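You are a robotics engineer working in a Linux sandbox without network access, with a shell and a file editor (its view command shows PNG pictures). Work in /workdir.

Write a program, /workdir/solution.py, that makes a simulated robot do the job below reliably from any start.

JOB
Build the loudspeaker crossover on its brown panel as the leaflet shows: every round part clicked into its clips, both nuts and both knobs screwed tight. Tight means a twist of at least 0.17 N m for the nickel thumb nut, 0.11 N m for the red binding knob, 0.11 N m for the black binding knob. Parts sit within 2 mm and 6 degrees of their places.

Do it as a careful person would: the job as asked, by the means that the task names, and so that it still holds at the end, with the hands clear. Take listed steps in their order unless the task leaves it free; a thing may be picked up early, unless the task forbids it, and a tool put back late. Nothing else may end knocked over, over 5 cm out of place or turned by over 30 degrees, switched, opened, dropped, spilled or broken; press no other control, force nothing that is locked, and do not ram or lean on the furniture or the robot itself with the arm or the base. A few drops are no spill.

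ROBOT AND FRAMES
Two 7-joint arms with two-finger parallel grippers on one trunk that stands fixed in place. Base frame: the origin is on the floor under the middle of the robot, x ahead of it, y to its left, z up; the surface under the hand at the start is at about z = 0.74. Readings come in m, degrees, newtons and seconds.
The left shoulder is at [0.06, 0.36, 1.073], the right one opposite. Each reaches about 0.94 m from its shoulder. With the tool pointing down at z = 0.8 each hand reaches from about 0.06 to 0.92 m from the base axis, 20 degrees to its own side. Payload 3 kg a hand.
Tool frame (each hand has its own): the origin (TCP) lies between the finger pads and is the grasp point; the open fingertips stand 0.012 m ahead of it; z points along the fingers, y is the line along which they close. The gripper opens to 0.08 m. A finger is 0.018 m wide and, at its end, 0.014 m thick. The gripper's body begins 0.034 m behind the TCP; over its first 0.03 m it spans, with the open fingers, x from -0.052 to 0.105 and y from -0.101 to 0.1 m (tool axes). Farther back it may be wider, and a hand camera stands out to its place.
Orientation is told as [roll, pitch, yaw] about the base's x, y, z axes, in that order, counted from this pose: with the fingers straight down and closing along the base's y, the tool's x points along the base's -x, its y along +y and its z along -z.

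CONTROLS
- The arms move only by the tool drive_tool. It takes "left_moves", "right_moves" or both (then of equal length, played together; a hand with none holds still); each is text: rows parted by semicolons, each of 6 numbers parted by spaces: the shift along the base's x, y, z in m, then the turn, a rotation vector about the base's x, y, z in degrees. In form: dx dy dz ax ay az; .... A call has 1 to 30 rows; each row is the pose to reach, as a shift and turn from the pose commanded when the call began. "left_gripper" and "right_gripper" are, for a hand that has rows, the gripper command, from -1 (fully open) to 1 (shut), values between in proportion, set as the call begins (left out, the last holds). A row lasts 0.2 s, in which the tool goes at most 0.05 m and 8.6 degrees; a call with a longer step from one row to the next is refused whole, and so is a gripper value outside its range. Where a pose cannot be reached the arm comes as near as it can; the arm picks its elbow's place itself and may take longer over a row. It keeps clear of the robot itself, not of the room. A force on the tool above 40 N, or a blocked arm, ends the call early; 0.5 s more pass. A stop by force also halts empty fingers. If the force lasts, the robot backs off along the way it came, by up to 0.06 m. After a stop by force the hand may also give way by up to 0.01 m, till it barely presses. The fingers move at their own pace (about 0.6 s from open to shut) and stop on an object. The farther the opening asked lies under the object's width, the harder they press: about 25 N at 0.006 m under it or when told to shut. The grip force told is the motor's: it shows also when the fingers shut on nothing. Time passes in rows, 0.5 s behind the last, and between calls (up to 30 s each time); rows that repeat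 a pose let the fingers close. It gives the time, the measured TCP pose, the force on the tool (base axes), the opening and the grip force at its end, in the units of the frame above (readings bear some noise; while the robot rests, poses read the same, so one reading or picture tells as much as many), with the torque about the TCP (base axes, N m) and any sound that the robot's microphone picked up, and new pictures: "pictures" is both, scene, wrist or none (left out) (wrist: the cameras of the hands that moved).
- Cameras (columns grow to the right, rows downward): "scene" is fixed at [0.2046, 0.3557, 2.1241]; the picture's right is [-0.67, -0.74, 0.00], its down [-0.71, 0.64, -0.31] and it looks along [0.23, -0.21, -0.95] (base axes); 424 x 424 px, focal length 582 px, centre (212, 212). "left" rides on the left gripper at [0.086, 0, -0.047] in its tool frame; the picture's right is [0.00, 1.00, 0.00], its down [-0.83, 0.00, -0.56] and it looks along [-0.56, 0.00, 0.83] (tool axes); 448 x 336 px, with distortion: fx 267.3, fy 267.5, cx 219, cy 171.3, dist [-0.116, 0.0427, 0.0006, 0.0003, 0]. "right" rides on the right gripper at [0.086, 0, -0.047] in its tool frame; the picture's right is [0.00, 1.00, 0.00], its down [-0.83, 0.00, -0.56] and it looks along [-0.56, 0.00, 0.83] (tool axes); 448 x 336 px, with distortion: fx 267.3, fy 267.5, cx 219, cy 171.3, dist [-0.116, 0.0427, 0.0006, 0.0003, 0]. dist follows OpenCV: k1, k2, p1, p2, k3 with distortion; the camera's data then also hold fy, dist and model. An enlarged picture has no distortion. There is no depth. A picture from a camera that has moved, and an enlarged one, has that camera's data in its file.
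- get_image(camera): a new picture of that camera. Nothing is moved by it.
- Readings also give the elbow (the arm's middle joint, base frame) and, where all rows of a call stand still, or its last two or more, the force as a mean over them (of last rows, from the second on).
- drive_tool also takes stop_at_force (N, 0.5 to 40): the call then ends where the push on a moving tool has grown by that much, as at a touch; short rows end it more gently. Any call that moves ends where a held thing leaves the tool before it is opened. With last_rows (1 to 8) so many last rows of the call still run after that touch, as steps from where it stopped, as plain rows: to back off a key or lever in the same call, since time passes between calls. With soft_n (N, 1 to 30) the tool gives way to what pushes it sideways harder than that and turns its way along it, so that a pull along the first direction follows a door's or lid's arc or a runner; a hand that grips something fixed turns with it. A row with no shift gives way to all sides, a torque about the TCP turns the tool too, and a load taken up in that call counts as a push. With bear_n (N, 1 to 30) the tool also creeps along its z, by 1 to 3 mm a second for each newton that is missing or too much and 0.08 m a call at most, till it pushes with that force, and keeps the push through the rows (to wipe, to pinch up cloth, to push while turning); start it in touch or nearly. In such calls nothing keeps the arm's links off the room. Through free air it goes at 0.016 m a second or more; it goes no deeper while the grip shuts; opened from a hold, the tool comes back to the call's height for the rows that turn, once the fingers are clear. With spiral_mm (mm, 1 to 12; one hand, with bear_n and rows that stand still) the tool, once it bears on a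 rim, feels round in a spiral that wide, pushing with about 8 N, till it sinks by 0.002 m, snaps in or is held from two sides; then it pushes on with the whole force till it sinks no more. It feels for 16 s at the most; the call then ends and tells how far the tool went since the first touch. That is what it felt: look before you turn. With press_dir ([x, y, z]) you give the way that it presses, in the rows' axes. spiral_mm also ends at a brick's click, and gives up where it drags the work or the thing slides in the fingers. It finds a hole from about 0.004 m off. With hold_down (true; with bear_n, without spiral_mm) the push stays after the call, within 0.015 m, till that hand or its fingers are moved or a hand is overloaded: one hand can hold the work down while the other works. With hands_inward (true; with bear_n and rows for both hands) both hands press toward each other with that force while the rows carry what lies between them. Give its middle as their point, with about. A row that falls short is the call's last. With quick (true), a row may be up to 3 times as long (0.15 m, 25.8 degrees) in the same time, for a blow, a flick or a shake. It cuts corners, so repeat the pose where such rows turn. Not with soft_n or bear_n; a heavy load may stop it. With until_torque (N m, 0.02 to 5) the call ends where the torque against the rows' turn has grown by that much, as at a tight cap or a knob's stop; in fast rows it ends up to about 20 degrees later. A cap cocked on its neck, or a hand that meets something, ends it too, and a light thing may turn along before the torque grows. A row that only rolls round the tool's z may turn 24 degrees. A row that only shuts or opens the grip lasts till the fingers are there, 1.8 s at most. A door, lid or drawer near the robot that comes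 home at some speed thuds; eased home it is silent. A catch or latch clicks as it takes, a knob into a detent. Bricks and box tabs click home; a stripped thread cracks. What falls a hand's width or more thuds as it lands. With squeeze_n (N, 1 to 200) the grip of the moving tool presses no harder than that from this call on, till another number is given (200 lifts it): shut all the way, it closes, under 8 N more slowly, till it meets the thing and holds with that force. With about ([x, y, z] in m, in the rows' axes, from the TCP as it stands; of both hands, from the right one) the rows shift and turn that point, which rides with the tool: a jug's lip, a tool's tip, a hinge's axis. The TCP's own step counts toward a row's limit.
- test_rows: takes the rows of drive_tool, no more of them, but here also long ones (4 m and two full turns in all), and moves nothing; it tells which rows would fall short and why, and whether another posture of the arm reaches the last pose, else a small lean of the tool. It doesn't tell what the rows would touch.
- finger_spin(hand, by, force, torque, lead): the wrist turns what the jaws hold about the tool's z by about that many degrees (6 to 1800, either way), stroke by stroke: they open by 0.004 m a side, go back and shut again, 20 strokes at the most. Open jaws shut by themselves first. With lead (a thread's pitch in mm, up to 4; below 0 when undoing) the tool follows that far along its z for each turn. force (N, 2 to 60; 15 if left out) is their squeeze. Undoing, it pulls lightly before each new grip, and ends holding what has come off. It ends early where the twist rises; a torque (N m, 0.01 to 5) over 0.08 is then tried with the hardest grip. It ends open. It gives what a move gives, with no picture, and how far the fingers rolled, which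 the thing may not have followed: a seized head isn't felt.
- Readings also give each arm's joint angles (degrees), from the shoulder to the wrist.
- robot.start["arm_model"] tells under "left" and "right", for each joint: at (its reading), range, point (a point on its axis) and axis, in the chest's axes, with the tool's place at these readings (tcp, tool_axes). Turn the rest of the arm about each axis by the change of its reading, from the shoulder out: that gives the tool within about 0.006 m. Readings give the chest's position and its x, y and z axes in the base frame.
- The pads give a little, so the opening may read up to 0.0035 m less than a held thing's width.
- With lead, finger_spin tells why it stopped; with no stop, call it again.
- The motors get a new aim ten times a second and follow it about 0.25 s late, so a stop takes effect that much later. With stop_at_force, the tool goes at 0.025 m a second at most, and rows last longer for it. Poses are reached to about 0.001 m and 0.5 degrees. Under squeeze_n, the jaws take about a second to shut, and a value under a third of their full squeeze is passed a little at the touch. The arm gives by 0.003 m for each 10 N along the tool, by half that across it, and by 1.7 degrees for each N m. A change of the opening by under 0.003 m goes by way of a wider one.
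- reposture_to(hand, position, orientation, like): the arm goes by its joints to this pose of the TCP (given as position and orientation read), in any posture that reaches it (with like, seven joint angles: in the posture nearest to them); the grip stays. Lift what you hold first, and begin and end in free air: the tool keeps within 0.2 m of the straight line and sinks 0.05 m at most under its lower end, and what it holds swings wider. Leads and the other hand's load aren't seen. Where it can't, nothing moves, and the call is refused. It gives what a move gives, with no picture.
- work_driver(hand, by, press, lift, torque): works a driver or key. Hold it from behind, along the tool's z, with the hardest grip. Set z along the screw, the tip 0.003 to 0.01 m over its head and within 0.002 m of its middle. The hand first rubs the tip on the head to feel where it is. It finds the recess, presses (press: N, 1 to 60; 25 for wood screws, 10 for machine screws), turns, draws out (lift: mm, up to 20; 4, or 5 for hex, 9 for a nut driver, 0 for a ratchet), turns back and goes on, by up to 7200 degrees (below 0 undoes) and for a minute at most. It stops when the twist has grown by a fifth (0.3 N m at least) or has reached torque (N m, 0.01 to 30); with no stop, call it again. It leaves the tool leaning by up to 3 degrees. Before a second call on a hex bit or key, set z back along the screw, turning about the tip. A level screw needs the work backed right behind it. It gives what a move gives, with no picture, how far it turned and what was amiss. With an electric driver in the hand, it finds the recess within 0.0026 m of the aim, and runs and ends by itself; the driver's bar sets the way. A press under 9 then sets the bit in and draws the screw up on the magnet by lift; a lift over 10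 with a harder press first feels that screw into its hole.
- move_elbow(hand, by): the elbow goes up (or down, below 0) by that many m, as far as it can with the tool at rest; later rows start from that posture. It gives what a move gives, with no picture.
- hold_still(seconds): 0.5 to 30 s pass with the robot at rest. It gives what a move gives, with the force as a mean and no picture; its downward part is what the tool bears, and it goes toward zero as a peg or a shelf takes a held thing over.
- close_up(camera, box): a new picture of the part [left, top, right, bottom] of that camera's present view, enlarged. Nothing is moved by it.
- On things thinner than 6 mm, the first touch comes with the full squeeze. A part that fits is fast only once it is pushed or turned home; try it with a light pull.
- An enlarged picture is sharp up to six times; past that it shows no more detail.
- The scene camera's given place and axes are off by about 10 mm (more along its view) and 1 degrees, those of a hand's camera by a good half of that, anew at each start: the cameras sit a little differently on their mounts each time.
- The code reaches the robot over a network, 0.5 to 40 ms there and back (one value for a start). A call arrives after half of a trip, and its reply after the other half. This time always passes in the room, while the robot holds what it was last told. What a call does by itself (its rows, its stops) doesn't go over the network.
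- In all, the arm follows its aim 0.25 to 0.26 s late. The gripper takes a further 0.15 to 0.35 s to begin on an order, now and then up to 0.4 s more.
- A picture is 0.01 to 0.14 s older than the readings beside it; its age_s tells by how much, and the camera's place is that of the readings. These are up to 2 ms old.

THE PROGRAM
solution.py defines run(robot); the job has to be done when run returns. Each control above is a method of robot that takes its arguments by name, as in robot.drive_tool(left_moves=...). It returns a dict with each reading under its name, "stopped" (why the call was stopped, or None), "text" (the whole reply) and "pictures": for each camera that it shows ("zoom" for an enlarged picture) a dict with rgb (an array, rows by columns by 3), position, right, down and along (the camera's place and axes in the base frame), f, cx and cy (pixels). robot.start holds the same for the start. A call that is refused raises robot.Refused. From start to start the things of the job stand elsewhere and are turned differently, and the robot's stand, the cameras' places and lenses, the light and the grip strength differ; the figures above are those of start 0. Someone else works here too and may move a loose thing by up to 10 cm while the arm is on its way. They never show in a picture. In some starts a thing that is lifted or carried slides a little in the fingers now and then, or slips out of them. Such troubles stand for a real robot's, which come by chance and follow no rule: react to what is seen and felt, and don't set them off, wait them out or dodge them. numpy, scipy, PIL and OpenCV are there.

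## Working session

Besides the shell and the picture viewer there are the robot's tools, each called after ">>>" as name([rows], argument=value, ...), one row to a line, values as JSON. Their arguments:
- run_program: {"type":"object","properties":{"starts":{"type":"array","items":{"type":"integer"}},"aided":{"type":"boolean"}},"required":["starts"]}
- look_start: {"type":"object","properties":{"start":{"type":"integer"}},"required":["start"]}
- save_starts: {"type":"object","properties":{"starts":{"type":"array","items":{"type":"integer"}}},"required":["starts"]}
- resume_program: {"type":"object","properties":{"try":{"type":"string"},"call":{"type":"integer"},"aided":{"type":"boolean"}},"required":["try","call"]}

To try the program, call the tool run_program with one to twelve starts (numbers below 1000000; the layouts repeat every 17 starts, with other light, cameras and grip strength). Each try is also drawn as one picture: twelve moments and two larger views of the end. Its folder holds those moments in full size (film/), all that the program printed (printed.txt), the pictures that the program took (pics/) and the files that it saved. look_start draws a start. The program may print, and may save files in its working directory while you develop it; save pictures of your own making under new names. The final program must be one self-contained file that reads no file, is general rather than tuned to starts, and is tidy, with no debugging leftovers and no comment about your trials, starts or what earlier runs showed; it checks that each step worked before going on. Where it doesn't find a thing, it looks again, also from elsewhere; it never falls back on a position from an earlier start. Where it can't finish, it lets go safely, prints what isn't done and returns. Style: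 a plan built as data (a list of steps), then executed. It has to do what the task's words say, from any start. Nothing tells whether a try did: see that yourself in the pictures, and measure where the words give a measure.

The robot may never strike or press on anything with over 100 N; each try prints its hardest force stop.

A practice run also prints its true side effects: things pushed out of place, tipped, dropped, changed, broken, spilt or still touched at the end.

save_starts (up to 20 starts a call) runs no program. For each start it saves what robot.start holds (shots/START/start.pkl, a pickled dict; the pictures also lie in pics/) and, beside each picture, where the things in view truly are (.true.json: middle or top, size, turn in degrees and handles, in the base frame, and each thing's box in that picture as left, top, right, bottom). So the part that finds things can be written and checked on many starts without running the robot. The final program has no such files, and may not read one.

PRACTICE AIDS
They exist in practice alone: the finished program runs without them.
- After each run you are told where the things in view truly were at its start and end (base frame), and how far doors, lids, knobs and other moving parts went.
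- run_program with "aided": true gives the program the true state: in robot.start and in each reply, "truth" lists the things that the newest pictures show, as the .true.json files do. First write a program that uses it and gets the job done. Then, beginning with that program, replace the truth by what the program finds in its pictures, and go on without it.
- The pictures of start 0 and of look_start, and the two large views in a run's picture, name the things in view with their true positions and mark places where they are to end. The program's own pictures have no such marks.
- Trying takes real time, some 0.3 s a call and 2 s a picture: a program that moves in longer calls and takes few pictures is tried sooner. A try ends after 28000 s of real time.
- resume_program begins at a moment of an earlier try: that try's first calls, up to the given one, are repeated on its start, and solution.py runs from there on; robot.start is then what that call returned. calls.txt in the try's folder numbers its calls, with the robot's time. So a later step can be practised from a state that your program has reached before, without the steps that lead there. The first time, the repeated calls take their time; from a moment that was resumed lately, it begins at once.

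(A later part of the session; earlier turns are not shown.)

View /workdir/v/a.png

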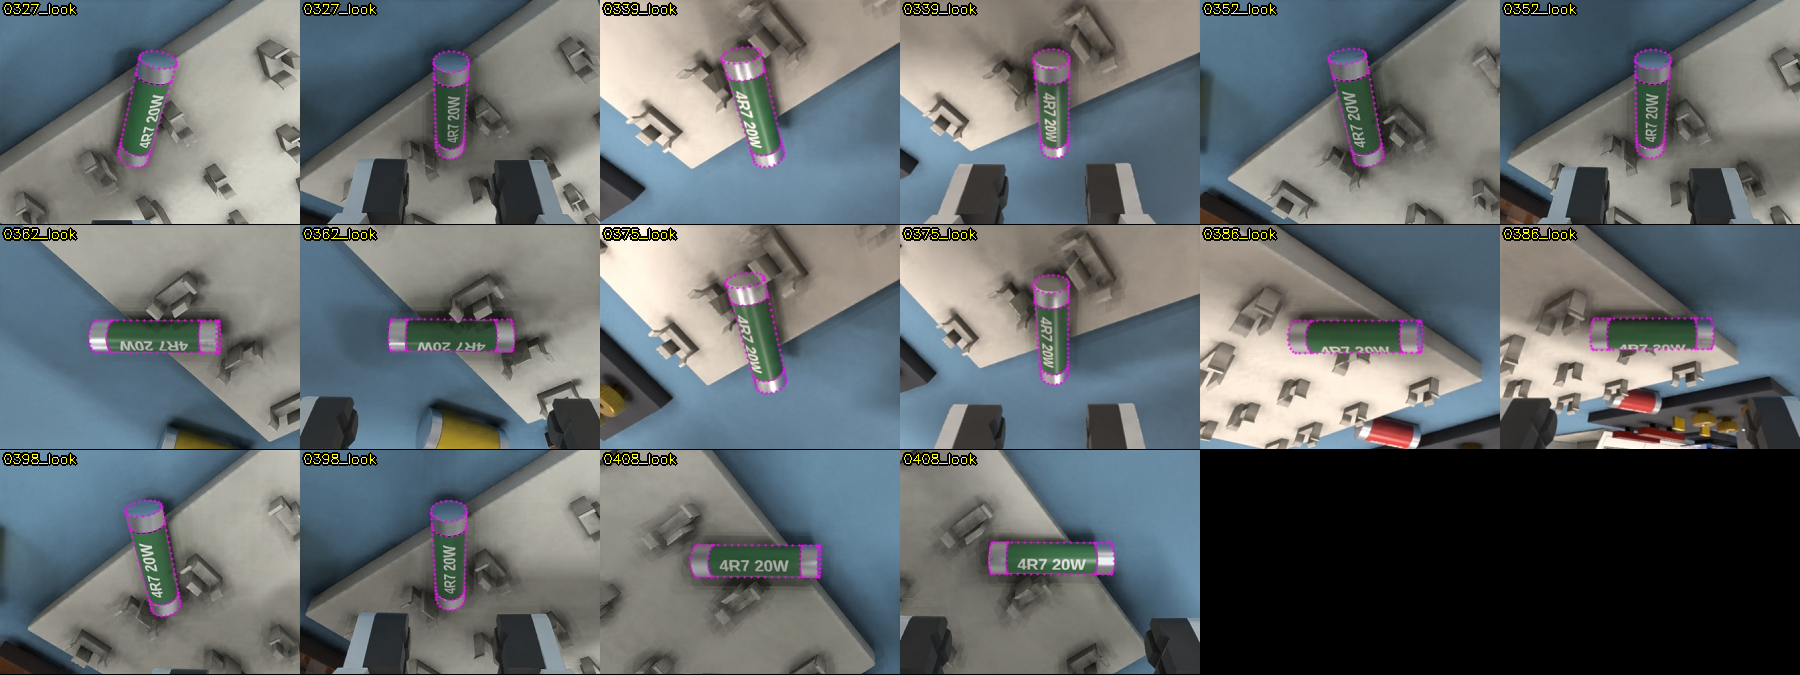

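```bash
cd /workdir && grep -v "stop: stopped in row\|hold 0\|track " runs/021_start16/log.txt | cut -c1-170 | head -330
```

```text
3/3 spot 0.82 [ 0.561  -0.014   0.754   0.0175]
45/24 calibrated left [560.  -10.2 754.   -1.1   0.1  -4.1  -0.8  -6.2   7.5   2.2] 2441 0.84 [-0.8 -0.5  0.3] [ 85.9  -0.1 -47.5]
130/66 calibrated right [560.3 -10.  754.   -0.5  -3.5   0.4   4.5   4.3  -5.9  -3.5] 2225 0.97 [0.7 1.1 0.2] [ 85.7   0.2 -47.3]
171/82 found 17 of 17 []
171/82 STEP white speaker fuse (-64, -86)
171/82 grasp left cost 3.4 [0.7011 0.0946 0.7545] [-0. -0.  0.] -81.0 held [-0.  0.  8.]
178/120 look white speaker fuse 0.9 moved [-0.1  0.1  0.2] [-0.16  0.99  0.  ] TRUE err [ 0.1 -0.4 -0.2] tilt 0
182/125 down False [-0.4  0.5 -0.4] [ 0.7  0.6 -0.1]
201/139 clip True [0.  0.2 5.8] [-0.2  0.1  0.5]
208/145 look white speaker fuse 0.85 moved [-0.1 -0.2  5.5] [-0.  1.  0.] TRUE err [-0.3  0.6  0.5] tilt 3
212/145 inspect [-0.2 -0.1  5.5] 0.3
212/145 TROUBLE the white speaker fuse does not sit in its place
213/146 grasp left cost 1.9 [ 0.4957 -0.0964  0.7745] [ 0.  0. -0.] -90.0 held [-0.  0.  3.]
217/149 look white speaker fuse 0.81 moved [ 0.3  0.1 -0.1] [0. 1. 0.] TRUE err [0.  0.7 0.4] tilt 3
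222/155 down False [ 0.   0.2 -0.3] [-0.6 -0.4  0.9]
225/160    ['heard: snap']
225/160 clip False [ 0.1 -0.1  0.4] [-1.7  5.  13. ]
232/165 look white speaker fuse 0.81 moved [-0.2 -0.1  0.4] [-0.    1.    0.01] TRUE err [-0.3  0.5  0.4] tilt 3
236/165 inspect [-0.2 -0.1  0.4] 0.5
236/165 STEP green power resistor (-27, -86)
236/165 grasp left cost 2.9 [ 0.4255 -0.0072  0.7545] [ 0. -1.  0.] -150.0 held [-0. -0.  8.]
241/169 look green power resistor 0.7 moved [-0.3  0.2  0.5] [0.87 0.5  0.  ] TRUE err [ 0.3 -0.   0. ] tilt 0
245/174 down False [ 0.7 -0.6 -0.1] [ 0.6 -0.5  0.1]
261/187 clip True [0.1 0.4 1.7] [-5.9  6.1 17.7]
268/193 look green power resistor 0.83 moved [-0.1 -0.4  2.7] [ 0.    0.99 -0.1 ] TRUE err [-0.1  0.3 -0.3] tilt 6
272/193 inspect [ 0.1 -0.3  2.7] 5.9
272/193 TROUBLE the green power resistor does not sit in its place
273/195 grasp left cost 3.8 [ 0.5329 -0.0963  0.7717] [-6.  0.  0.] -90.0 held [-0.  0.  3.]
277/198 look green power resistor 0.73 moved [ 0.1 -0.2 -0.2] [ 0.    0.99 -0.11] TRUE err [-0.   0.1 -0.5] tilt 6
282/204 down False [-0.3 -0.3  0.1] [-0.8 -0.7  0.7]
285/208 clip False [ 0.2 -0.4  2.1] [-1.2  2.5 12.5]
292/214 look green power resistor 0.76 moved [-0.   0.2  2.7] [ 0.    1.   -0.09] TRUE err [-0.3 -0.2 -0.3] tilt 5
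296/214 inspect [-0.1 -0.   2.7] 5.1
296/214 TROUBLE the green power resistor does not sit in its place
297/215 grasp left cost 5.3 [ 0.536  -0.0954  0.7776] [-5. 20.  0.] -91.0 held [0.  0.  9.5]
301/217 look green power resistor 0.72 moved [-0.  -0.4 -0.3] [ 0.   1.  -0.1] TRUE err [-0.3 -0.6 -0.7] tilt 5
305/222 down False [ 0.5  0.6 -0.1] [-0.2  0.4 -0.5]
308/226 clip False [ 0.3 -0.4  1.5] [-1.8  1.2  7.6]
315/232 look green power resistor 0.77 moved [-0.   0.1  1.9] [ 0.    1.   -0.08] TRUE err [-0.2 -0.  -0.1] tilt 19
319/232 inspect [-0.   0.2  1.9] 4.3
319/232 STEP green power resistor (10, -86)
319/232 grasp left cost 2.8 [0.4298 0.2186 0.7542] [ 0. -0.  0.] -111.0 held [-0. -0.  8.]
325/237 look green power resistor 0.78 moved [0.8 1.  1.6] [-0.37 -0.93 -0.02] TRUE err [0.6 0.6 0.8] tilt 0
334/245 down False [0.3 0.3 0.3] [-0.3  0.6  0.2]
350/259 clip True [0.2 0.6 1.8] [-7.2  7.  18.7]
357/264 look green power resistor 0.77 moved [ 0.1 -0.3  2.1] [ 0.    0.99 -0.1 ] TRUE err [0.3 0.  0.1] tilt 6
361/264 inspect [-0.  -0.6  2.1] 5.9
361/264 TROUBLE the green power resistor does not sit in its place
362/266 grasp left cost 3.9 [ 0.5703 -0.0967  0.7711] [-6.  0.  0.] -90.0 held [-0.  0.  3.]
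366/269 look green power resistor 0.74 moved [0.  0.5 0.7] [ 0.   1.  -0.1] TRUE err [0.3 0.5 0.8] tilt 6
371/277 down False [-0.  -0.2  0.7] [0.7 0.5 0.1]
374/280 clip True [ 0.1 -0.2  2.6] [-7.3  7.3 16. ]
381/286 look green power resistor 0.71 moved [-0.2  0.4  3.1] [-0.    0.99 -0.11] TRUE err [0.1 1.  1.1] tilt 6
385/286 inspect [-0.2  0.2  3.1] 6.2
385/286 TROUBLE the green power resistor does not sit in its place
386/287 grasp left cost 5.2 [ 0.5734 -0.0951  0.778 ] [-6. 20.  0.] -91.0 held [-0.  -0.   9.5]
390/290 look green power resistor 0.73 moved [ 0.  -1.  -0.4] [-0.    0.99 -0.1 ] TRUE err [ 0.2 -0.   0.7] tilt 6
395/295 down False [ 0.5 -0.1  0.8] [-0.1  0.2  0.8]
398/299 clip False [ 0.1 -0.7  2.1] [-1.1 -0.2  9.9]
405/304 look green power resistor 0.74 moved [-0.2 -0.8  1.6] [ 0.    1.   -0.09] TRUE err [ 0.1 -1.  -0.4] tilt 21
409/304 inspect [ 0.1 -0.5  1.6] 5.2
409/304 STEP blue film capacitor (-58, 0)
409/304 grasp left cost 13.6 [0.7824 0.2744 0.7545] [-0.  0.  0.] -46.0 held [ 0. -0.  7.]
415/309 look blue film capacitor 0.8 moved [-0.1  0.2  0.2] [0.71 0.7  0.02] TRUE err [ 0.3 -0.5 -0.2] tilt 0
419/314 down False [-0.6 -0.7  0.8] [-0.3 -0.5  0.4]
422/317 rest 1.6 [0.4003 0.1695 0.7542] [ 0. -0.  0.] -0.0
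430/328 grasp left cost 2.5 [0.4013 0.1696 0.7548] [ 0. -0.  0.] -89.0 held [0. 0. 7.]
435/331 look blue film capacitor 0.79 moved [-0.1 -0.1 -0.4] [ 0.02  1.   -0.  ] TRUE err [ 0.2 -0.5 -0.6] tilt 0
441/338 down False [-0.7 -1.  -0. ] [ 0.6  1.6 -0.3]
457/350 clip True [0.2 0.1 6.3] [0.  1.4 1.1]
464/355 look blue film capacitor 0.82 moved [ 0.3 -0.3  6.4] [ 0.    1.   -0.01] TRUE err [0.2 0.4 0.4] tilt 1
468/355 inspect [ 0.  -0.3  6.4] 0.4
468/355 TROUBLE the blue film capacitor does not sit in its place
469/356 grasp left cost 1.9 [ 0.5022 -0.0106  0.7764] [-0.  0.  0.] -90.0 held [ 0. -0.  3.]
473/359 look blue film capacitor 0.75 moved [-0.1 -0.9 -1.1] [ 0.    1.   -0.02] TRUE err [ 0.1 -0.5 -0.7] tilt 1
478/364 down False [-0.3  0.4 -0.4] [0.1 0.8 0.6]
480/368 clip True [ 0.  -0.9  5. ] [-0.8  1.1  0.5]
487/373 look blue film capacitor 0.79 moved [ 0.  -0.4  5.4] [ 0.    1.   -0.01] TRUE err [0.2 0.3 0.4] tilt 2
491/373 inspect [ 0.  -0.7  5.4] 0.8
491/373 TROUBLE the blue film capacitor does not sit in its place
492/374 grasp left cost 4.8 [ 0.4998 -0.0106  0.7789] [ -1. -20.   0.] -90.0 held [ 0. -0.  7.]
496/377 look blue film capacitor 0.77 moved [ 0.1 -0.7 -0.4] [ 0.    1.   -0.02] TRUE err [ 0.3 -0.4 -0. ] tilt 2
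501/382 down False [0.4 0.5 0.6] [-0.8  0.   0.2]
504/387    ['heard: snap']
504/387 clip False [ 0.1 -1.  -0.3] [-0.4 -2.1  7.1]
511/393 look blue film capacitor 0.75 moved [ 0.1 -0.9  0. ] [ 0.    1.   -0.02] TRUE err [0.3 0.1 0. ] tilt 20
515/393 inspect [ 0.1 -0.6  0. ] 1.1
515/393 STEP red tweeter capacitor (-10, 0)
515/393 grasp left cost 11.3 [0.5943 0.3336 0.7695] [-1. -0.  0.] -88.0 held [-4.  0.  8.]
520/398 look red tweeter capacitor 0.81 moved [-0.2 -0.3  0.1] [-0.04  1.   -0.  ] TRUE err [ 0.2 -0.8 -0.4] tilt 0
527/406 down False [0.4 0.1 0.4] [-0.6 -0.5 -0.5]
546/421 clip True [0.6 0.2 6.9] [-2.6  2.3  0.9]
553/426 look red tweeter capacitor 0.78 moved [ 0.8 -0.4  7.1] [ 0.    1.   -0.01] TRUE err [-0.1  0.3  0.1] tilt 1
557/426 inspect [ 0.1 -0.3  7.1] 0.7
557/426 TROUBLE the red tweeter capacitor does not sit in its place
558/428 grasp left cost 1.4 [ 0.5509 -0.0106  0.7791] [-1.  0.  0.] -90.0 held [-0. -0.  3.]
562/431 look red tweeter capacitor 0.76 moved [ 0.1 -0.4 -0.3] [ 0.    1.   -0.02] TRUE err [-0.  -0.1 -0.2] tilt 1
567/437 down False [0.3 0.4 0.3] [ 0.2  0.7 -0.2]
570/442    ['heard: snap']
570/442 clip False [ 0.3 -0.5 -0.2] [-1.6 -1.4  8.7]
577/447 look red tweeter capacitor 0.75 moved [-0.  -0.7 -0.2] [ 0.    1.   -0.02] TRUE err [-0.3 -0.2 -0.2] tilt 1
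581/447 inspect [-0.1 -0.8 -0.2] 1.0
581/447 STEP iron-cored coil (-62, 86)
581/447 grasp left cost 12.7 [0.6806 0.3559 0.7608] [-9. -3.  0.] 19.0 held [ 4.  -0.   9.5]
586/452 look iron-cored coil 0.83 moved [ 0.1  0.  -0. ] [-0.94 -0.33 -0.01] TRUE err [ 0.4  0.  -0.6] tilt 0
591/457 down False [ 0.7  0.6 -0.3] [0.1 0.5 0.7]
596/462 TROUBLE the left arm was stopped on its way
615/474 search iron-cored coil [0.645  0.3139 0.74  ] (array([0.6685, 0.3684, 0.7516]), array([-0.932 , -0.3625, -0.0031]), 0.7424929141998291)
615/474 grasp left cost 11.9 [0.6728 0.3683 0.761 ] [ 9.  3. -0.] 21.0 held [ 4.  -0.   9.5]
620/481 look iron-cored coil 0.83 moved [-0.3  0.4  0. ] [-0.93 -0.36 -0.01] TRUE err [ 0.2 -0.2 -0.3] tilt 68
628/491 down False [-0.1  0.9 -0.4] [-0.3 -0.1  0. ]
644/506    ['heard: snap']
645/507 clip False [0.2 0.1 0.4] [-1.8  1.3  5.3]
652/513 look iron-cored coil 0.82 moved [ 0.4 -0.4  0.1] [ 0.01  1.   -0.01] TRUE err [ 0.4 -0.3  0.1] tilt 77
656/513 inspect [ 0.1 -0.1  0.1] 0.5
656/513 STEP yellow film capacitor (-15, 86)
656/513 grasp left cost 12.4 [ 0.7493 -0.0151  0.7622] [  2. -20.   0.] -86.0 held [ 0.  -0.   9.5]
662/519 look yellow film capacitor 0.78 moved [-0.5 -0.4 -0.7] [-0.07  1.    0.  ] TRUE err [ 0.  -0.3 -0.5] tilt 0
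668/526 down False [-0.6  0.  -0.7] [-2.2 -1.7  3.7]
684/541    ['heard: snap']
684/541 clip False [-0.4  0.1  0.3] [-5.   0.6  7.9]
691/546 look yellow film capacitor 0.74 moved [ 0.2 -0.6 -0.2] [ 0.  1. -0.] TRUE err [ 0.5 -0.1 -0.2] tilt 20
695/546 inspect [-0.  -2.  -0.2] 1.3
695/546 STEP black post collar (56, -106)
695/546 grasp right cost 13.4 [ 0.7363 -0.1163  0.7547] [-1. -0.  0.] -1.0 held [ 0.  -0.  10.8]
700/552 look black post collar 0.84 moved [-0.   0.3  0.6] [ 0.   -0.02 -1.  ] TRUE err [ 0.3 -0.2  0.5] tilt 0
704/557 down False [-0.2 -0.4 -0.1] [-1.4 -0.1  0. ]
720/570 slip True [ 0.4 -0.4 12.3] [-0.2  1.4  0.2]
721/571 slip True [ 0.5 -0.2 10.8] [1.5 0.4 0.2]
722/572 slip True [ 0.5 -0.2 10.8] [1.4 0.5 0.1]
728/577 look black post collar 0.54 moved [0.2 0.4 0.1] [-0.01  0.04  1.  ] TRUE err [ 0.4 -0.2  0.1] tilt 0
732/577 inspect [0.3 0.1 0.1] 2.5
732/577 STEP red post collar (56, -60)
732/577 grasp right cost 35.2 [ 0.3362 -0.2957  0.7597] [-13.  -3.   0.] 11.0 held [-0.   0.  11.5]
738/582 look red post collar 0.88 moved [ 0.5 -0.8  0.6] [ 0.66 -0.11 -0.75] TRUE err [ 1.2 -0.2  0. ] tilt 41
742/587 down True [ 0.5 -0.3 -1.2] [ 0.2  0.7 -0.1]
742/587 TROUBLE the fingers met something beside the red post collar
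743/588 grasp right cost 39.7 [ 0.3385 -0.2981  0.7593] [-6. 20.  0.] -3.0 held [-2.4  0.  10.1]
748/591 look red post collar 0.69 moved [-0.3 -0.  -0.6] [ 0.65 -0.06 -0.76] TRUE err [ 0.9 -0.3 -0.5] tilt 41
752/595 down True [ -0.4   0.  -10.8] [-0.3  0.9  0.1]
752/595 TROUBLE the fingers met something beside the red post collar
753/596 grasp left cost 38.4 [ 0.3345 -0.2971  0.7595] [-11. -12.   0.] -168.0 held [-0.   0.  11.5]
759/604    ['left hand out of reach, approached as far as the arm can: row 1 (row 1: the arm would meet the other arm; short by 0.023 m and 0.0 degrees)']
760/604 look red post collar 0.94 moved [-1.3 -0.2  0.1] [ 0.65 -0.08 -0.75] TRUE err [-0.4 -0.5 -0.5] tilt 42
764/609 down True [-0.6 -0.  -0.9] [-0.4  0.7  0.1]
764/609 TROUBLE the fingers met something beside the red post collar
765/610 grasp left cost 40.2 [ 0.3334 -0.3002  0.7598] [  4. -11.   0.] 165.0 held [-0.  -0.  11.5]
766/612    ['left hand out of reach, approached as far as the arm can: row 3 (row 3: the arm would meet the other arm; short by 0.016 m and 7.0 degrees)']
768/614    ['left hand out of reach, approached as far as the arm can: row 2 (row 2: the arm would meet the other arm; short by 0.011 m and 9.0 degrees)']
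769/614 look red post collar 0.87 moved [0.1 0.7 0.1] [ 0.65 -0.05 -0.76] TRUE err [-0.3  0.2 -0.4] tilt 42
774/618 down False [ 0.2  0.4 -1.2] [-0.5  0.4  3.7]
777/621 rest 3.0 [0.4044 0.0261 0.7559] [-22.  12.   0.] -120.0
785/632 grasp left cost 12.2 [0.4001 0.0185 0.754 ] [ 0. -0.  0.] -120.0 held [ 0.   0.  10.1]
789/635 look red post collar 0.86 moved [ 1.3  1.6 -0.4] [-0.02  0.   -1.  ] TRUE err [-0.6  0.1 -0.5] tilt 0
792/638 down False [-0.5  0.  -0. ] [-0.3  0.6  0. ]
812/654 slip True [ 0.6  0.4 13.2] [ 0.6 -0.6  0.6]
813/655 slip True [ 0.5  0.4 13.3] [ 1.1 -1.2  1.1]
819/659 look red post collar 0.74 moved [-0.3  0.5 -0. ] [-0.    0.04  1.  ] TRUE err [-0.5 -0.4 -0. ] tilt 0
823/659 inspect [-0.1  0.2 -0. ] 2.2
823/659 STEP black binding knob (56, -106)
823/659 grasp left cost 2.0 [ 0.4425 -0.06    0.7564] [ 1. -1.  0.] -21.0 held [ 0. -0.  7.]
828/663 look black binding knob 0.83 moved [-0.4 -0.5 -0.3] [ 0.01 -0.01  1.  ] 
834/669 down False [-0.7 -0.1  1.1] [-0.2  0.2  1.2]
854/683 slip True [-0.  -0.5  7.4] [-0.8  0.5 -4.5]
855/684 slip True [-0.2 -0.6  7.4] [-0.5 -0.6 -0.3]
856/684 caught 
858/687 stroke -186 False [0.  0.9 4.3] [-6.9  4.7  2.8] 0.0168 
866/698 stroke -282 False [-0.3 -0.2  3.6] [ 0.  -1.4  0.8] 0.0174 
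871/707 stroke -284 False [-0.6 -0.5  2.7] [-4.9  0.5  1.2] 0.0171 
879/719 stroke -286 False [-1.9 -0.3  1.9] [-2.3 -2.6  0.4] 0.0172 
888/731 stroke -285 False [-1.3 -0.4  0.9] [-5.8 -0.3  0.2] 0.0167 
895/742 stroke -286 False [-0.7 -0.8  0.5] [-1.7 -2.3  2.7] 0.0172 
900/750 stroke -286 False [-0.7 -0.5 -0.3] [-2.1 -0.5  2. ] 0.0168 
906/760 stroke -236 True [ 0.  -0.8 -0.2] [-0.4  0.3  1.1] 0.0171 
914/773 tighten -44 False 
920/778 test 0 True 
925/790    ['left hand out of reach, approached as far as the arm can: row 3 (row 3: joint 3, 7 at its end (1 is at the shoulder); short by 0.001 m and 9.0 degrees)']
930/801 look black binding knob 0.77 moved [-0.4 -1.2  0.3] [-0.01  0.01  1.  ] 
934/801 inspect [ 0.2 -0.2  0.3] 1.0
934/801 STEP red binding knob (56, -60)
934/801 grasp right cost 2.9 [ 0.7712 -0.255   0.7558] [-1. -1.  0.] 69.0 held [-0.  0.  7.]
941/811 look red binding knob 0.76 moved [-0.1 -0.1  0.7] [-0.01  0.02  1.  ] TRUE err [ 0.2 -0.2  0.5] tilt 0
949/819 down False [-0.2  0.5 -0.2] [ 0.1  0.  -0.4]
969/833 slip True [ 0.1 -0.2  6. ] [-1.  -1.2 -0.6]
970/834 slip True [ 0.1 -0.2  6. ] [ 0.1 -0.8 -0.8]
971/834 caught TRUE [0.616, -0.072, 0.777] yaw -57.0 tilt 0
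973/836 stroke -136 False [-0.6 -0.7  5.9] [ 1.2 -1.8  0.4] 0.0173 TRUE [0.616, -0.072, 0.777] yaw 163.0 tilt 0
980/846 stroke -268 False [-0.2 -0.1  4.7] [ 0.2 -1.7  0.4] 0.0168 TRUE [0.616, -0.071, 0.776] yaw -122.0 tilt 0
990/858 stroke -272 False [0.7 1.1 4.4] [-2.2  0.7  0.6] 0.017 TRUE [0.617, -0.071, 0.775] yaw -45.0 tilt 0
1000/872 stroke -272 False [-0.4 -0.2  2.8] [ 0.  -0.6 -0.6] 0.0172 TRUE [0.616, -0.072, 0.774] yaw 29.0 tilt 0
1006/882 stroke -273 False [-0.2 -0.3  4.2] [-3.5  1.2  0.1] 0.0166 TRUE [0.616, -0.071, 0.773] yaw 103.0 tilt 0
1011/891 stroke -273 False [-0.3  0.3  3.4] [-4.1  1.  -0.6] 0.0171 TRUE [0.616, -0.072, 0.773] yaw 177.0 tilt 0
1017/901 stroke -274 False [-1.  -0.   1.8] [-0.1 -1.5  0.2] 0.0171 TRUE [0.616, -0.071, 0.772] yaw -111.0 tilt 0
1027/914 stroke -273 False [-0.6  0.8  0.5] [-0.5 -1.1 -1.3] 0.0165 TRUE [0.616, -0.071, 0.771] yaw -38.0 tilt 0
1035/923 stroke -29 True [ 0.1 -0.5  0.2] [-0.9  0.2  0.9] 0.0167 TRUE [0.616, -0.071, 0.771] yaw -54.0 tilt 0
1042/934 tighten -41 False TRUE [0.616, -0.071, 0.771] yaw -68.0 tilt 0
1048/942 test -13 True TRUE [0.616, -0.071, 0.771] yaw -68.0 tilt 0
1054/946 look red binding knob 0.65 moved [-0.8  0.  -0.5] [-0.01  0.    1.  ] TRUE err [-0.3 -0.1 -0.5] tilt 0
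1058/946 inspect [-0.2 -0.1 -0.5] 0.7
1058/946 STEP large air coil (46, 88)
1058/946 grasp right cost 1.3 [ 0.7752 -0.314   0.758 ] [-1. -1.  0.] 124.0 held [-0.   0.   5.5]
1062/950 look large air coil 0.86 moved [0.  0.1 0.6] [-0.    0.02 -1.  ] TRUE err [0.3 0.1 0.1] tilt 0
1068/957 down False [ 0.7 -0.4 -0.2] [-0.5 -0.2  1.5]
1084/970 slip True [-0.1  0.1 33.9] [ 0.7 -0.8 -2.9]
1085/971 slip True [ 0.2  0.1 32.5] [ 0.9 -0.5 -2.9]
1086/972 slip True [ 0.1  0.  30.5] [-0.3  1.2 -2.1]
1087/973 slip True [ 0.1  0.  30.6] [ 0.1 -0.1 -1.9]
1094/978 look large air coil 0.88 moved [-0.   0.1  0.2] [-0.03 -0.01  1.  ] TRUE err [ 0.4 -0.   0.2] tilt 0
1098/978 inspect [-0.2  0.1  0.2] 1.7
1098/978 STEP small air coil (50, 8)
1098/978 grasp right cost 1.4 [ 0.5397 -0.3267  0.7674] [-1. -2.  0.] -4.0 held [0.  0.  5.5]
1103/982 look small air coil 0.88 moved [ 0.1  0.  -0.4] [ 0.05 -0.01 -1.  ] TRUE err [ 1.   0.1 -0.5] tilt 0
1108/988 down False [ 0.2  0.8 -0.3] [ 0.4 -0.5  0.1]
1133/1013 slip True [-0.   0.3  2.5] [ 1.  -0.5 -1.5]
1139/1018 look small air coil 0.89 moved [-0.1 -0.1  0.1] [-0.04 -0.02  1.  ] TRUE err [ 0.5 -0.5  0.1] tilt 0
1143/1018 inspect [-0.4 -0.3  0.1] 2.6
1143/1018 STEP clamp disc (46, 88)
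1143/1018 grasp right cost 16.7 [ 0.4776 -0.2226  0.7707] [ 0. -1.  0.] 12.0 held [-0.  -0.   8.5]
1148/1022 look clamp disc 0.9 moved [ 0.5 -0.2 -0.5] [ 0.02 -0.   -1.  ] TRUE err [ 1.3  0.2 -0.3] tilt 0
1154/1027 down False [ 0.1 -0.3 -0.4] [-0.6 -0.6 -0.4]
1175/1045 slip True [ 0.3 -0.2  3.8] [ 1.  -0.5 -0.4]
1176/1046 slip True [ 0.3 -0.1  3.7] [0.6 0.2 0.8]
1182/1050 look clamp disc 0.84 moved [ 0.4  0.  -0.5] [-0.01 -0.    1.  ] TRUE err [ 0.5 -0.1 -0. ] tilt 0
1186/1050 inspect [ 0.3  0.1 -0.5] 0.6
1186/1050 STEP clamp disc (50, 8)
1186/1050 grasp right cost 12.8 [ 0.4776 -0.3105  0.7706] [-0. -1.  0.] -27.0 held [ 0.  -0.   8.5]
1190/1054 look clamp disc 0.95 moved [-0.  -0.8  0.3] [ 0.01 -0.   -1.  ] TRUE err [ 0.7 -0.3  0.3] tilt 0
1195/1059 down False [ 0.4 -0.3 -0.2] [ 1.5 -0.2  0.2]
1215/1073 slip True [-0.5  0.  10.1] [-0.4  0.1 -0.1]
1216/1074 slip True [-0.6 -0.1  9.7] [0.3 0.  0.3]
1222/1079 look clamp disc 0.83 moved [-3.  -0.4 -0.6] [-0.01 -0.01  1.  ] TRUE err [ 0.3 -0.5 -0.1] tilt 0
1226/1079 inspect [-3.  -0.8 -0.6] 0.8
1226/1079 TROUBLE the clamp disc does not sit in its place
1227/1080 grasp right cost 18.3 [ 0.6103 -0.0037  0.7874] [ 1. -0.  0.] 146.0 held [-0.   0.  11.5]
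1231/1084 look clamp disc 0.87 moved [-0.   0.2  0.8] [-0.02  0.    1.  ] TRUE err [ 0.3 -0.3  0.6] tilt 0
1234/1087 down False [ 0.3  1.2 -0.3] [ 0.6 -0.3  0.9]
1250/1101 slip True [0.8 0.3 7.8] [ 1.2  0.3 -0.6]
1251/1102 slip True [0.8 0.3 7.8] [ 1.8  0.1 -0.9]
1257/1106 look clamp disc 0.87 moved [0.1 0.2 0.1] [-0.    0.02  1.  ] TRUE err [0.4 0.6 0.6] tilt 0
1261/1106 inspect [-0.4 -0.   0.1] 0.9
1261/1106 STEP nickel thumb nut (46, 88)
1261/1106 grasp right cost 3.7 [ 0.4239 -0.2274  0.7692] [ 0. -0.  0.] 5.0 held [-0.  0. 10.]
1265/1109 look nickel thumb nut 0.92 moved [-0.2 -1.   0.5] [-0.    0.02  1.  ] TRUE err [ 0.7 -0.4  0.7] tilt 0
1270/1115 down False [-0.2  0.2  0.7] [0.1 0.2 0.2]
1287/1126 slip True [-0.1  0.2  8.3] [ 0.5 -0.2 -0.7]
1288/1127 slip True [-0.1  0.1  8.3] [0.5 0.2 0.6]
1289/1127 caught TRUE [0.61, 0.077, 0.801] yaw 60.0 tilt 1
1291/1129 stroke -108 False [0.3 0.  8. ] [-0.2 -0.5  2.4] 0.0225 TRUE [0.611, 0.077, 0.801] yaw -50.0 tilt 1
1301/1142 stroke -278 False [ 3.9 -7.1  4.9] [ 0.3 -0.3  4.2] 0.0223 TRUE [0.614, 0.063, 0.797] yaw -171.0 tilt 89
1307/1152 stroke -276 False [-0.1 -0.9  6.5] [ 0.1 -0.3 -0.1] 0.0219 TRUE [0.612, 0.084, 0.798] yaw 39.0 tilt 90
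1317/1164 stroke -277 False [ 0.3 -0.5  4.7] [-0.1  0.2  0.2] 0.0002 TRUE [0.768, 0.084, 0.752] yaw 152.0 tilt 90
1322/1173 stroke -277 False [ 0.7 -0.5  4.6] [ 0.1 -0.4  4. ] 0.0 TRUE [0.768, 0.084, 0.752] yaw 152.0 tilt 90
1327/1183 stroke -278 False [ 0.5 -0.2  4.5] [ 2.  -0.5  5.8] 0.0001 TRUE [0.768, 0.084, 0.752] yaw 152.0 tilt 90
1333/1193 stroke -280 False [-1.  -0.4  4.5] [-1.3 -0.3  5.8] 0.0 TRUE [0.768, 0.084, 0.752] yaw 152.0 tilt 90
1338/1203 stroke -281 False [-0.8 -0.2  4.5] [0.6 0.9 7.3] 0.0 TRUE [0.768, 0.084, 0.752] yaw 152.0 tilt 90
1346/1215 stroke -284 False [-1.2  0.   4.6] [0.5 1.  7.1] 0.0001 TRUE [0.768, 0.084, 0.752] yaw 152.0 tilt 90
1356/1230 stroke -285 False [-0.2 -0.1  1.2] [2.3 2.3 0.1] 0.0053 TRUE [0.768, 0.084, 0.752] yaw 152.0 tilt 90
1362/1243 stroke -284 False [-0.7 -0.5  1. ] [1.1 0.7 2.9] 0.0052 TRUE [0.768, 0.084, 0.752] yaw 152.0 tilt 90
1367/1254 stroke -285 False [-0.4  0.6  0.3] [-2.   0.7  0.5] 0.0051 TRUE [0.768, 0.084, 0.752] yaw 152.0 tilt 90
1374/1267 stroke -285 False [-0.5  0.8 -0.5] [-1.1 -2.8  3.6] 0.0055 TRUE [0.768, 0.084, 0.752] yaw 152.0 tilt 90
1380/1279 stroke -285 False [-0.9  0.  -0.4] [0.8 0.7 0.3] 0.0055 TRUE [0.768, 0.084, 0.752] yaw 152.0 tilt 90
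1390/1290 TROUBLE the nickel thumb nut does not come tight
1391/1291 grasp right cost 1.3 [0.6102 0.077  0.8011] [-0. -0.  0.] 160.0 held [-0.  -0.   8.6]
1395/1295 look nickel thumb nut 0.41 moved [ -7.3   7.9 -19.5] [ 0.58 -0.25  0.77] TRUE err [-165.2    0.9   21. ] tilt 90
1411/1303 search nickel thumb nut [0.6102 0.077  0.7925] (array([0.6296, 0.3192, 0.7526]), array([-0.0342, -0.8318, -0.554 ]), np.float64(0.548451189994812))
1411/1303 TROUBLE the nickel thumb nut is not where it was seen
1412/1306 grasp right cost 3.5 [ 0.3747 -0.3403  0.7672] [ 0. -1.  0.] -8.0 held [0.  0.  8.6]
1417/1311 look nickel thumb nut 0.9 moved [ 0.2 -0.9  0.5] [-0.02  0.01  1.  ] TRUE err [ 1.  -0.2  0.2] tilt 0
1422/1317 down False [0.8 0.5 0.7] [-0.6 -0.6 -0.2]
1439/1330 slip True [0.1 0.5 8. ] [0.3 0.1 0.8]
1440/1331 slip True [0.1 0.5 8. ] [-0.3  0.7 -0.2]
1441/1331 caught TRUE [0.612, 0.076, 0.801] yaw -118.0 tilt 1
1443/1332 stroke -96 False [-0.4 -0.3  8.2] [-1.1 -0.8  0.9] 0.0232 TRUE [0.612, 0.076, 0.801] yaw 145.0 tilt 0
1448/1342 stroke -286 False [-0.6 -0.5  7.1] [ 0.1 -0.4 -0.2] 0.0001 TRUE [0.64, 0.166, 0.759] yaw 119.0 tilt 180
1456/1353 stroke -287 False [ 0.1 -0.   6.2] [ 0.2 -0.2 -0.4] 0.0 TRUE [0.64, 0.166, 0.759] yaw 119.0 tilt 180
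1461/1362 stroke -287 False [-0.1  0.1  5.9] [-0.3  0.3 -1.1] 0.0001 TRUE [0.64, 0.166, 0.759] yaw 119.0 tilt 180
1468/1372 stroke -287 False [-0.7 -0.1  4.5] [-0.6 -0.6 -0.1] 0.0003 TRUE [0.64, 0.166, 0.759] yaw 119.0 tilt 180
1473/1381 stroke -288 False [-0.9 -0.   4.4] [-1.9 -1.3  5.4] 0.0 TRUE [0.64, 0.166, 0.759] yaw 119.0 tilt 180
1479/1392 stroke -287 False [-0.2  0.2  4.4] [-0.6 -0.3  2.7] 0.0001 TRUE [0.64, 0.166, 0.759] yaw 119.0 tilt 180
1486/1402 stroke -287 False [-0.9  0.2  4.5] [-1.8 -1.7  7. ] 0.0 TRUE [0.64, 0.166, 0.759] yaw 119.0 tilt 180
1491/1412 stroke -286 False [-0.7  0.9  4.5] [-4.4 -1.3  9.7] 0.0001 TRUE [0.64, 0.166, 0.759] yaw 119.0 tilt 180
1501/1426 stroke -286 False [-0.7  0.4  4.5] [-3.5 -0.5  9.8] 0.0001 TRUE [0.64, 0.166, 0.759] yaw 119.0 tilt 180
1506/1438 stroke -286 False [-0.8  0.1  0.7] [-3.1 -2.1  2.3] 0.0056 TRUE [0.64, 0.166, 0.759] yaw 119.0 tilt 180
1512/1450 stroke -285 False [ 0.   0.7 -0.4] [0.9 2.9 2.2] 0.0052 TRUE [0.64, 0.166, 0.759] yaw 119.0 tilt 180
1518/1462 stroke -285 False [-0.2 -0.6  0.1] [-0.1 -0.8  2.3] 0.0052 TRUE [0.64, 0.166, 0.759] yaw 119.0 tilt 180
1524/1471 stroke -286 False [0.  0.1 0.3] [ 0.2 -1.1  2.1] 0.0053 TRUE [0.64, 0.166, 0.759] yaw 119.0 tilt 180
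1529/1479 TROUBLE the nickel thumb nut does not come tight
1530/1480 grasp right cost 1.4 [0.6123 0.0761 0.8011] [-0. -0.  0.] 100.0 held [-0.   0.   8.6]
1534/1484 look nickel thumb nut 0.44 moved [  7.    5.4 -17.9] [-0.21 -0.55  0.81] TRUE err [-20.7 -84.4  15.6] tilt 180
1550/1491 search nickel thumb nut [0.6123 0.0761 0.7925] (array([0.6411, 0.1659, 0.7536]), array([-0.0386, -0.0131,  0.9992]), np.float64(0.7495871186256409))
1550/1491 TROUBLE the nickel thumb nut is not where it was seen
1551/1495 grasp left cost 3.4 [0.6406 0.1657 0.7661] [ 1. -2.  0.] -21.0 held [-0.   0.  12.6]
1557/1503 look nickel thumb nut 0.8 moved [-1.1 -0.2 -0.1] [-0.    0.04  1.  ] TRUE err [-0.  -0.3 -5.6] tilt 180
1562/1508 down False [0.1 0.3 0.1] [0.4 0.1 0.3]
1581/1522 slip False [ 0.1 -0.3 -0.6] [-0.5 -0.4 -0.4]
1582/1522 caught TRUE [0.612, 0.076, 0.798] yaw 125.0 tilt 179
1584/1524 stroke -171 False [ 0.2 -0.4  2.2] [ 0.7  0.9 -0.1] 0.0226 TRUE [0.612, 0.076, 0.797] yaw -55.0 tilt 179
1590/1534 stroke -266 False [0.6 0.3 1.6] [-0.4 -0.3 -0.6] 0.0226 TRUE [0.613, 0.076, 0.793] yaw 23.0 tilt 180
1597/1544 stroke -270 False [-0.1 -0.1  2.1] [-0.4  0.1  1.2] 0.0226 TRUE [0.612, 0.076, 0.792] yaw 100.0 tilt 180
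1604/1554 stroke -270 False [-0.1 -0.5  0.7] [0.2 0.3 0.5] 0.023 TRUE [0.612, 0.076, 0.793] yaw 176.0 tilt 180
1609/1563 stroke -270 False [ 0.2 -0.1 -0.5] [-1.1  0.6  3.1] 0.0226 TRUE [0.613, 0.076, 0.792] yaw -108.0 tilt 180
1614/1571 stroke -271 False [-0.  -0.4 -0.8] [1.3 1.6 0.1] 0.0229 TRUE [0.612, 0.076, 0.793] yaw -37.0 tilt 180
1623/1582 stroke -270 False [ 0.5 -0.3 -0.4] [-0.3  0.2 -0.3] 0.0225 TRUE [0.612, 0.076, 0.792] yaw 40.0 tilt 180
1633/1595 stroke -272 False [-0.  -0.4  0.2] [1.8 3.6 4.5] 0.0228 TRUE [0.612, 0.076, 0.792] yaw 112.0 tilt 180
1639/1605 stroke -273 False [ 0.4  0.2 -0.2] [-0.8 -0.5  3.3] 0.0226 TRUE [0.612, 0.076, 0.792] yaw -169.0 tilt 180
1647/1617 stroke -273 False [ 0.5 -0.2 -0.6] [-0.7  1.8 -0.4] 0.0231 TRUE [0.612, 0.076, 0.793] yaw -96.0 tilt 180
1655/1628 stroke -274 False [-0.1 -0.3 -0.8] [0.5 2.3 2.3] 0.0227 TRUE [0.612, 0.076, 0.793] yaw -20.0 tilt 180
1665/1641 stroke -274 False [ 0.1  0.  -0.4] [0.8 0.1 0.1] 0.023 TRUE [0.612, 0.076, 0.793] yaw 51.0 tilt 179
1672/1652 stroke -274 False [-0.2 -0.2 -0.6] [-0.6  1.2  0.6] 0.0228 TRUE [0.612, 0.076, 0.792] yaw 128.0 tilt 180
1678/1662 stroke -274 False [-0.1  0.9  0.4] [-0.4 -2.8  1.6] 0.0229 TRUE [0.612, 0.077, 0.792] yaw -158.0 tilt 180
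1683/1670 TROUBLE the nickel thumb nut does not come tight
1684/1671 grasp left cost 1.4 [0.6119 0.0761 0.8011] [ 0.  0. -0.] -140.0 held [-0.   0.   8.6]
1689/1676 look nickel thumb nut 0.74 moved [ 0.1  0.3 -6.1] [-0.02  0.04  1.  ] TRUE err [ 0.  -0.6 -5.6] tilt 180
1705/1684 search nickel thumb nut [0.6119 0.0761 0.7925] (array([0.7752, 0.0793, 0.761 ]), array([-0.2945, -0.949 ,  0.1129]), np.float64(0.538545970916748))
1705/1684 TROUBLE the nickel thumb nut is not where it was seen
1706/1687 grasp right cost 25.9 [0.7693 0.0765 0.7698] [ 14. -33.   0.] 82.0 held [-0.3  0.  10.9]
1713/1696 look nickel thumb nut 0.57 moved [ -6.7   6.8 -10.4] [0.42 0.46 0.78] TRUE err [ 0.5  2.1 -1.4] tilt 90
1713/1696 grasp left cost 24.7 [0.7685 0.0905 0.763 ] [-17.  -7.   0.] 23.0 held [ 1.7 -0.  13. ]
1719/1704 look nickel thumb nut 0.58 moved [ 2.6  0.2 -1.9] [-0.37  0.24  0.9 ] TRUE err [ 3.1  2.3 -3.3] tilt 90
1719/1704 grasp left cost 9.5 [0.7661 0.0896 0.7609] [-14. -22.   0.] -13.0 held [-0.  -0.  13.6]
1723/1707 look nickel thumb nut 0.5 moved [ 9.5 -3.2  1.1] [ 0.21 -0.41  0.89] TRUE err [12.7 -0.8 -2.2] tilt 90
1727/1713 down True [-0.6  0.1 -2.9] [-1.4  0.2  0.3]
1727/1713 TROUBLE the fingers met something beside the nickel thumb nut
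1728/1714 grasp right cost 44.1 [0.7773 0.0789 0.763 ] [  5. -44.   0.] 156.0 held [-7.4  0.  12.1]
1735/1722 look nickel thumb nut 0.54 moved [-11.7   1.7   0.2] [-0.07 -0.35  0.94] TRUE err [ 0.9  0.9 -1.9] tilt 90
1735/1722 grasp left cost 17.4 [0.768  0.0798 0.7637] [20. -4.  0.] -21.0 held [-0.   0.  14.6]
1741/1731 look nickel thumb nut 0.58 moved [-2.8  2.4  3.8] [ 0.71 -0.52  0.48] TRUE err [-1.9  3.2  1.8] tilt 90
1749/1739 down False [ 0.6 -0.5  0.1] [-0.5 -0.6  0.6]
1752/1742 TROUBLE the fingers shut to 15 mm, not on the nickel thumb nut
1754/1746 END done 15 real 3478 panel [ 0.5657 -0.0118  0.754  -0.003 ]
```

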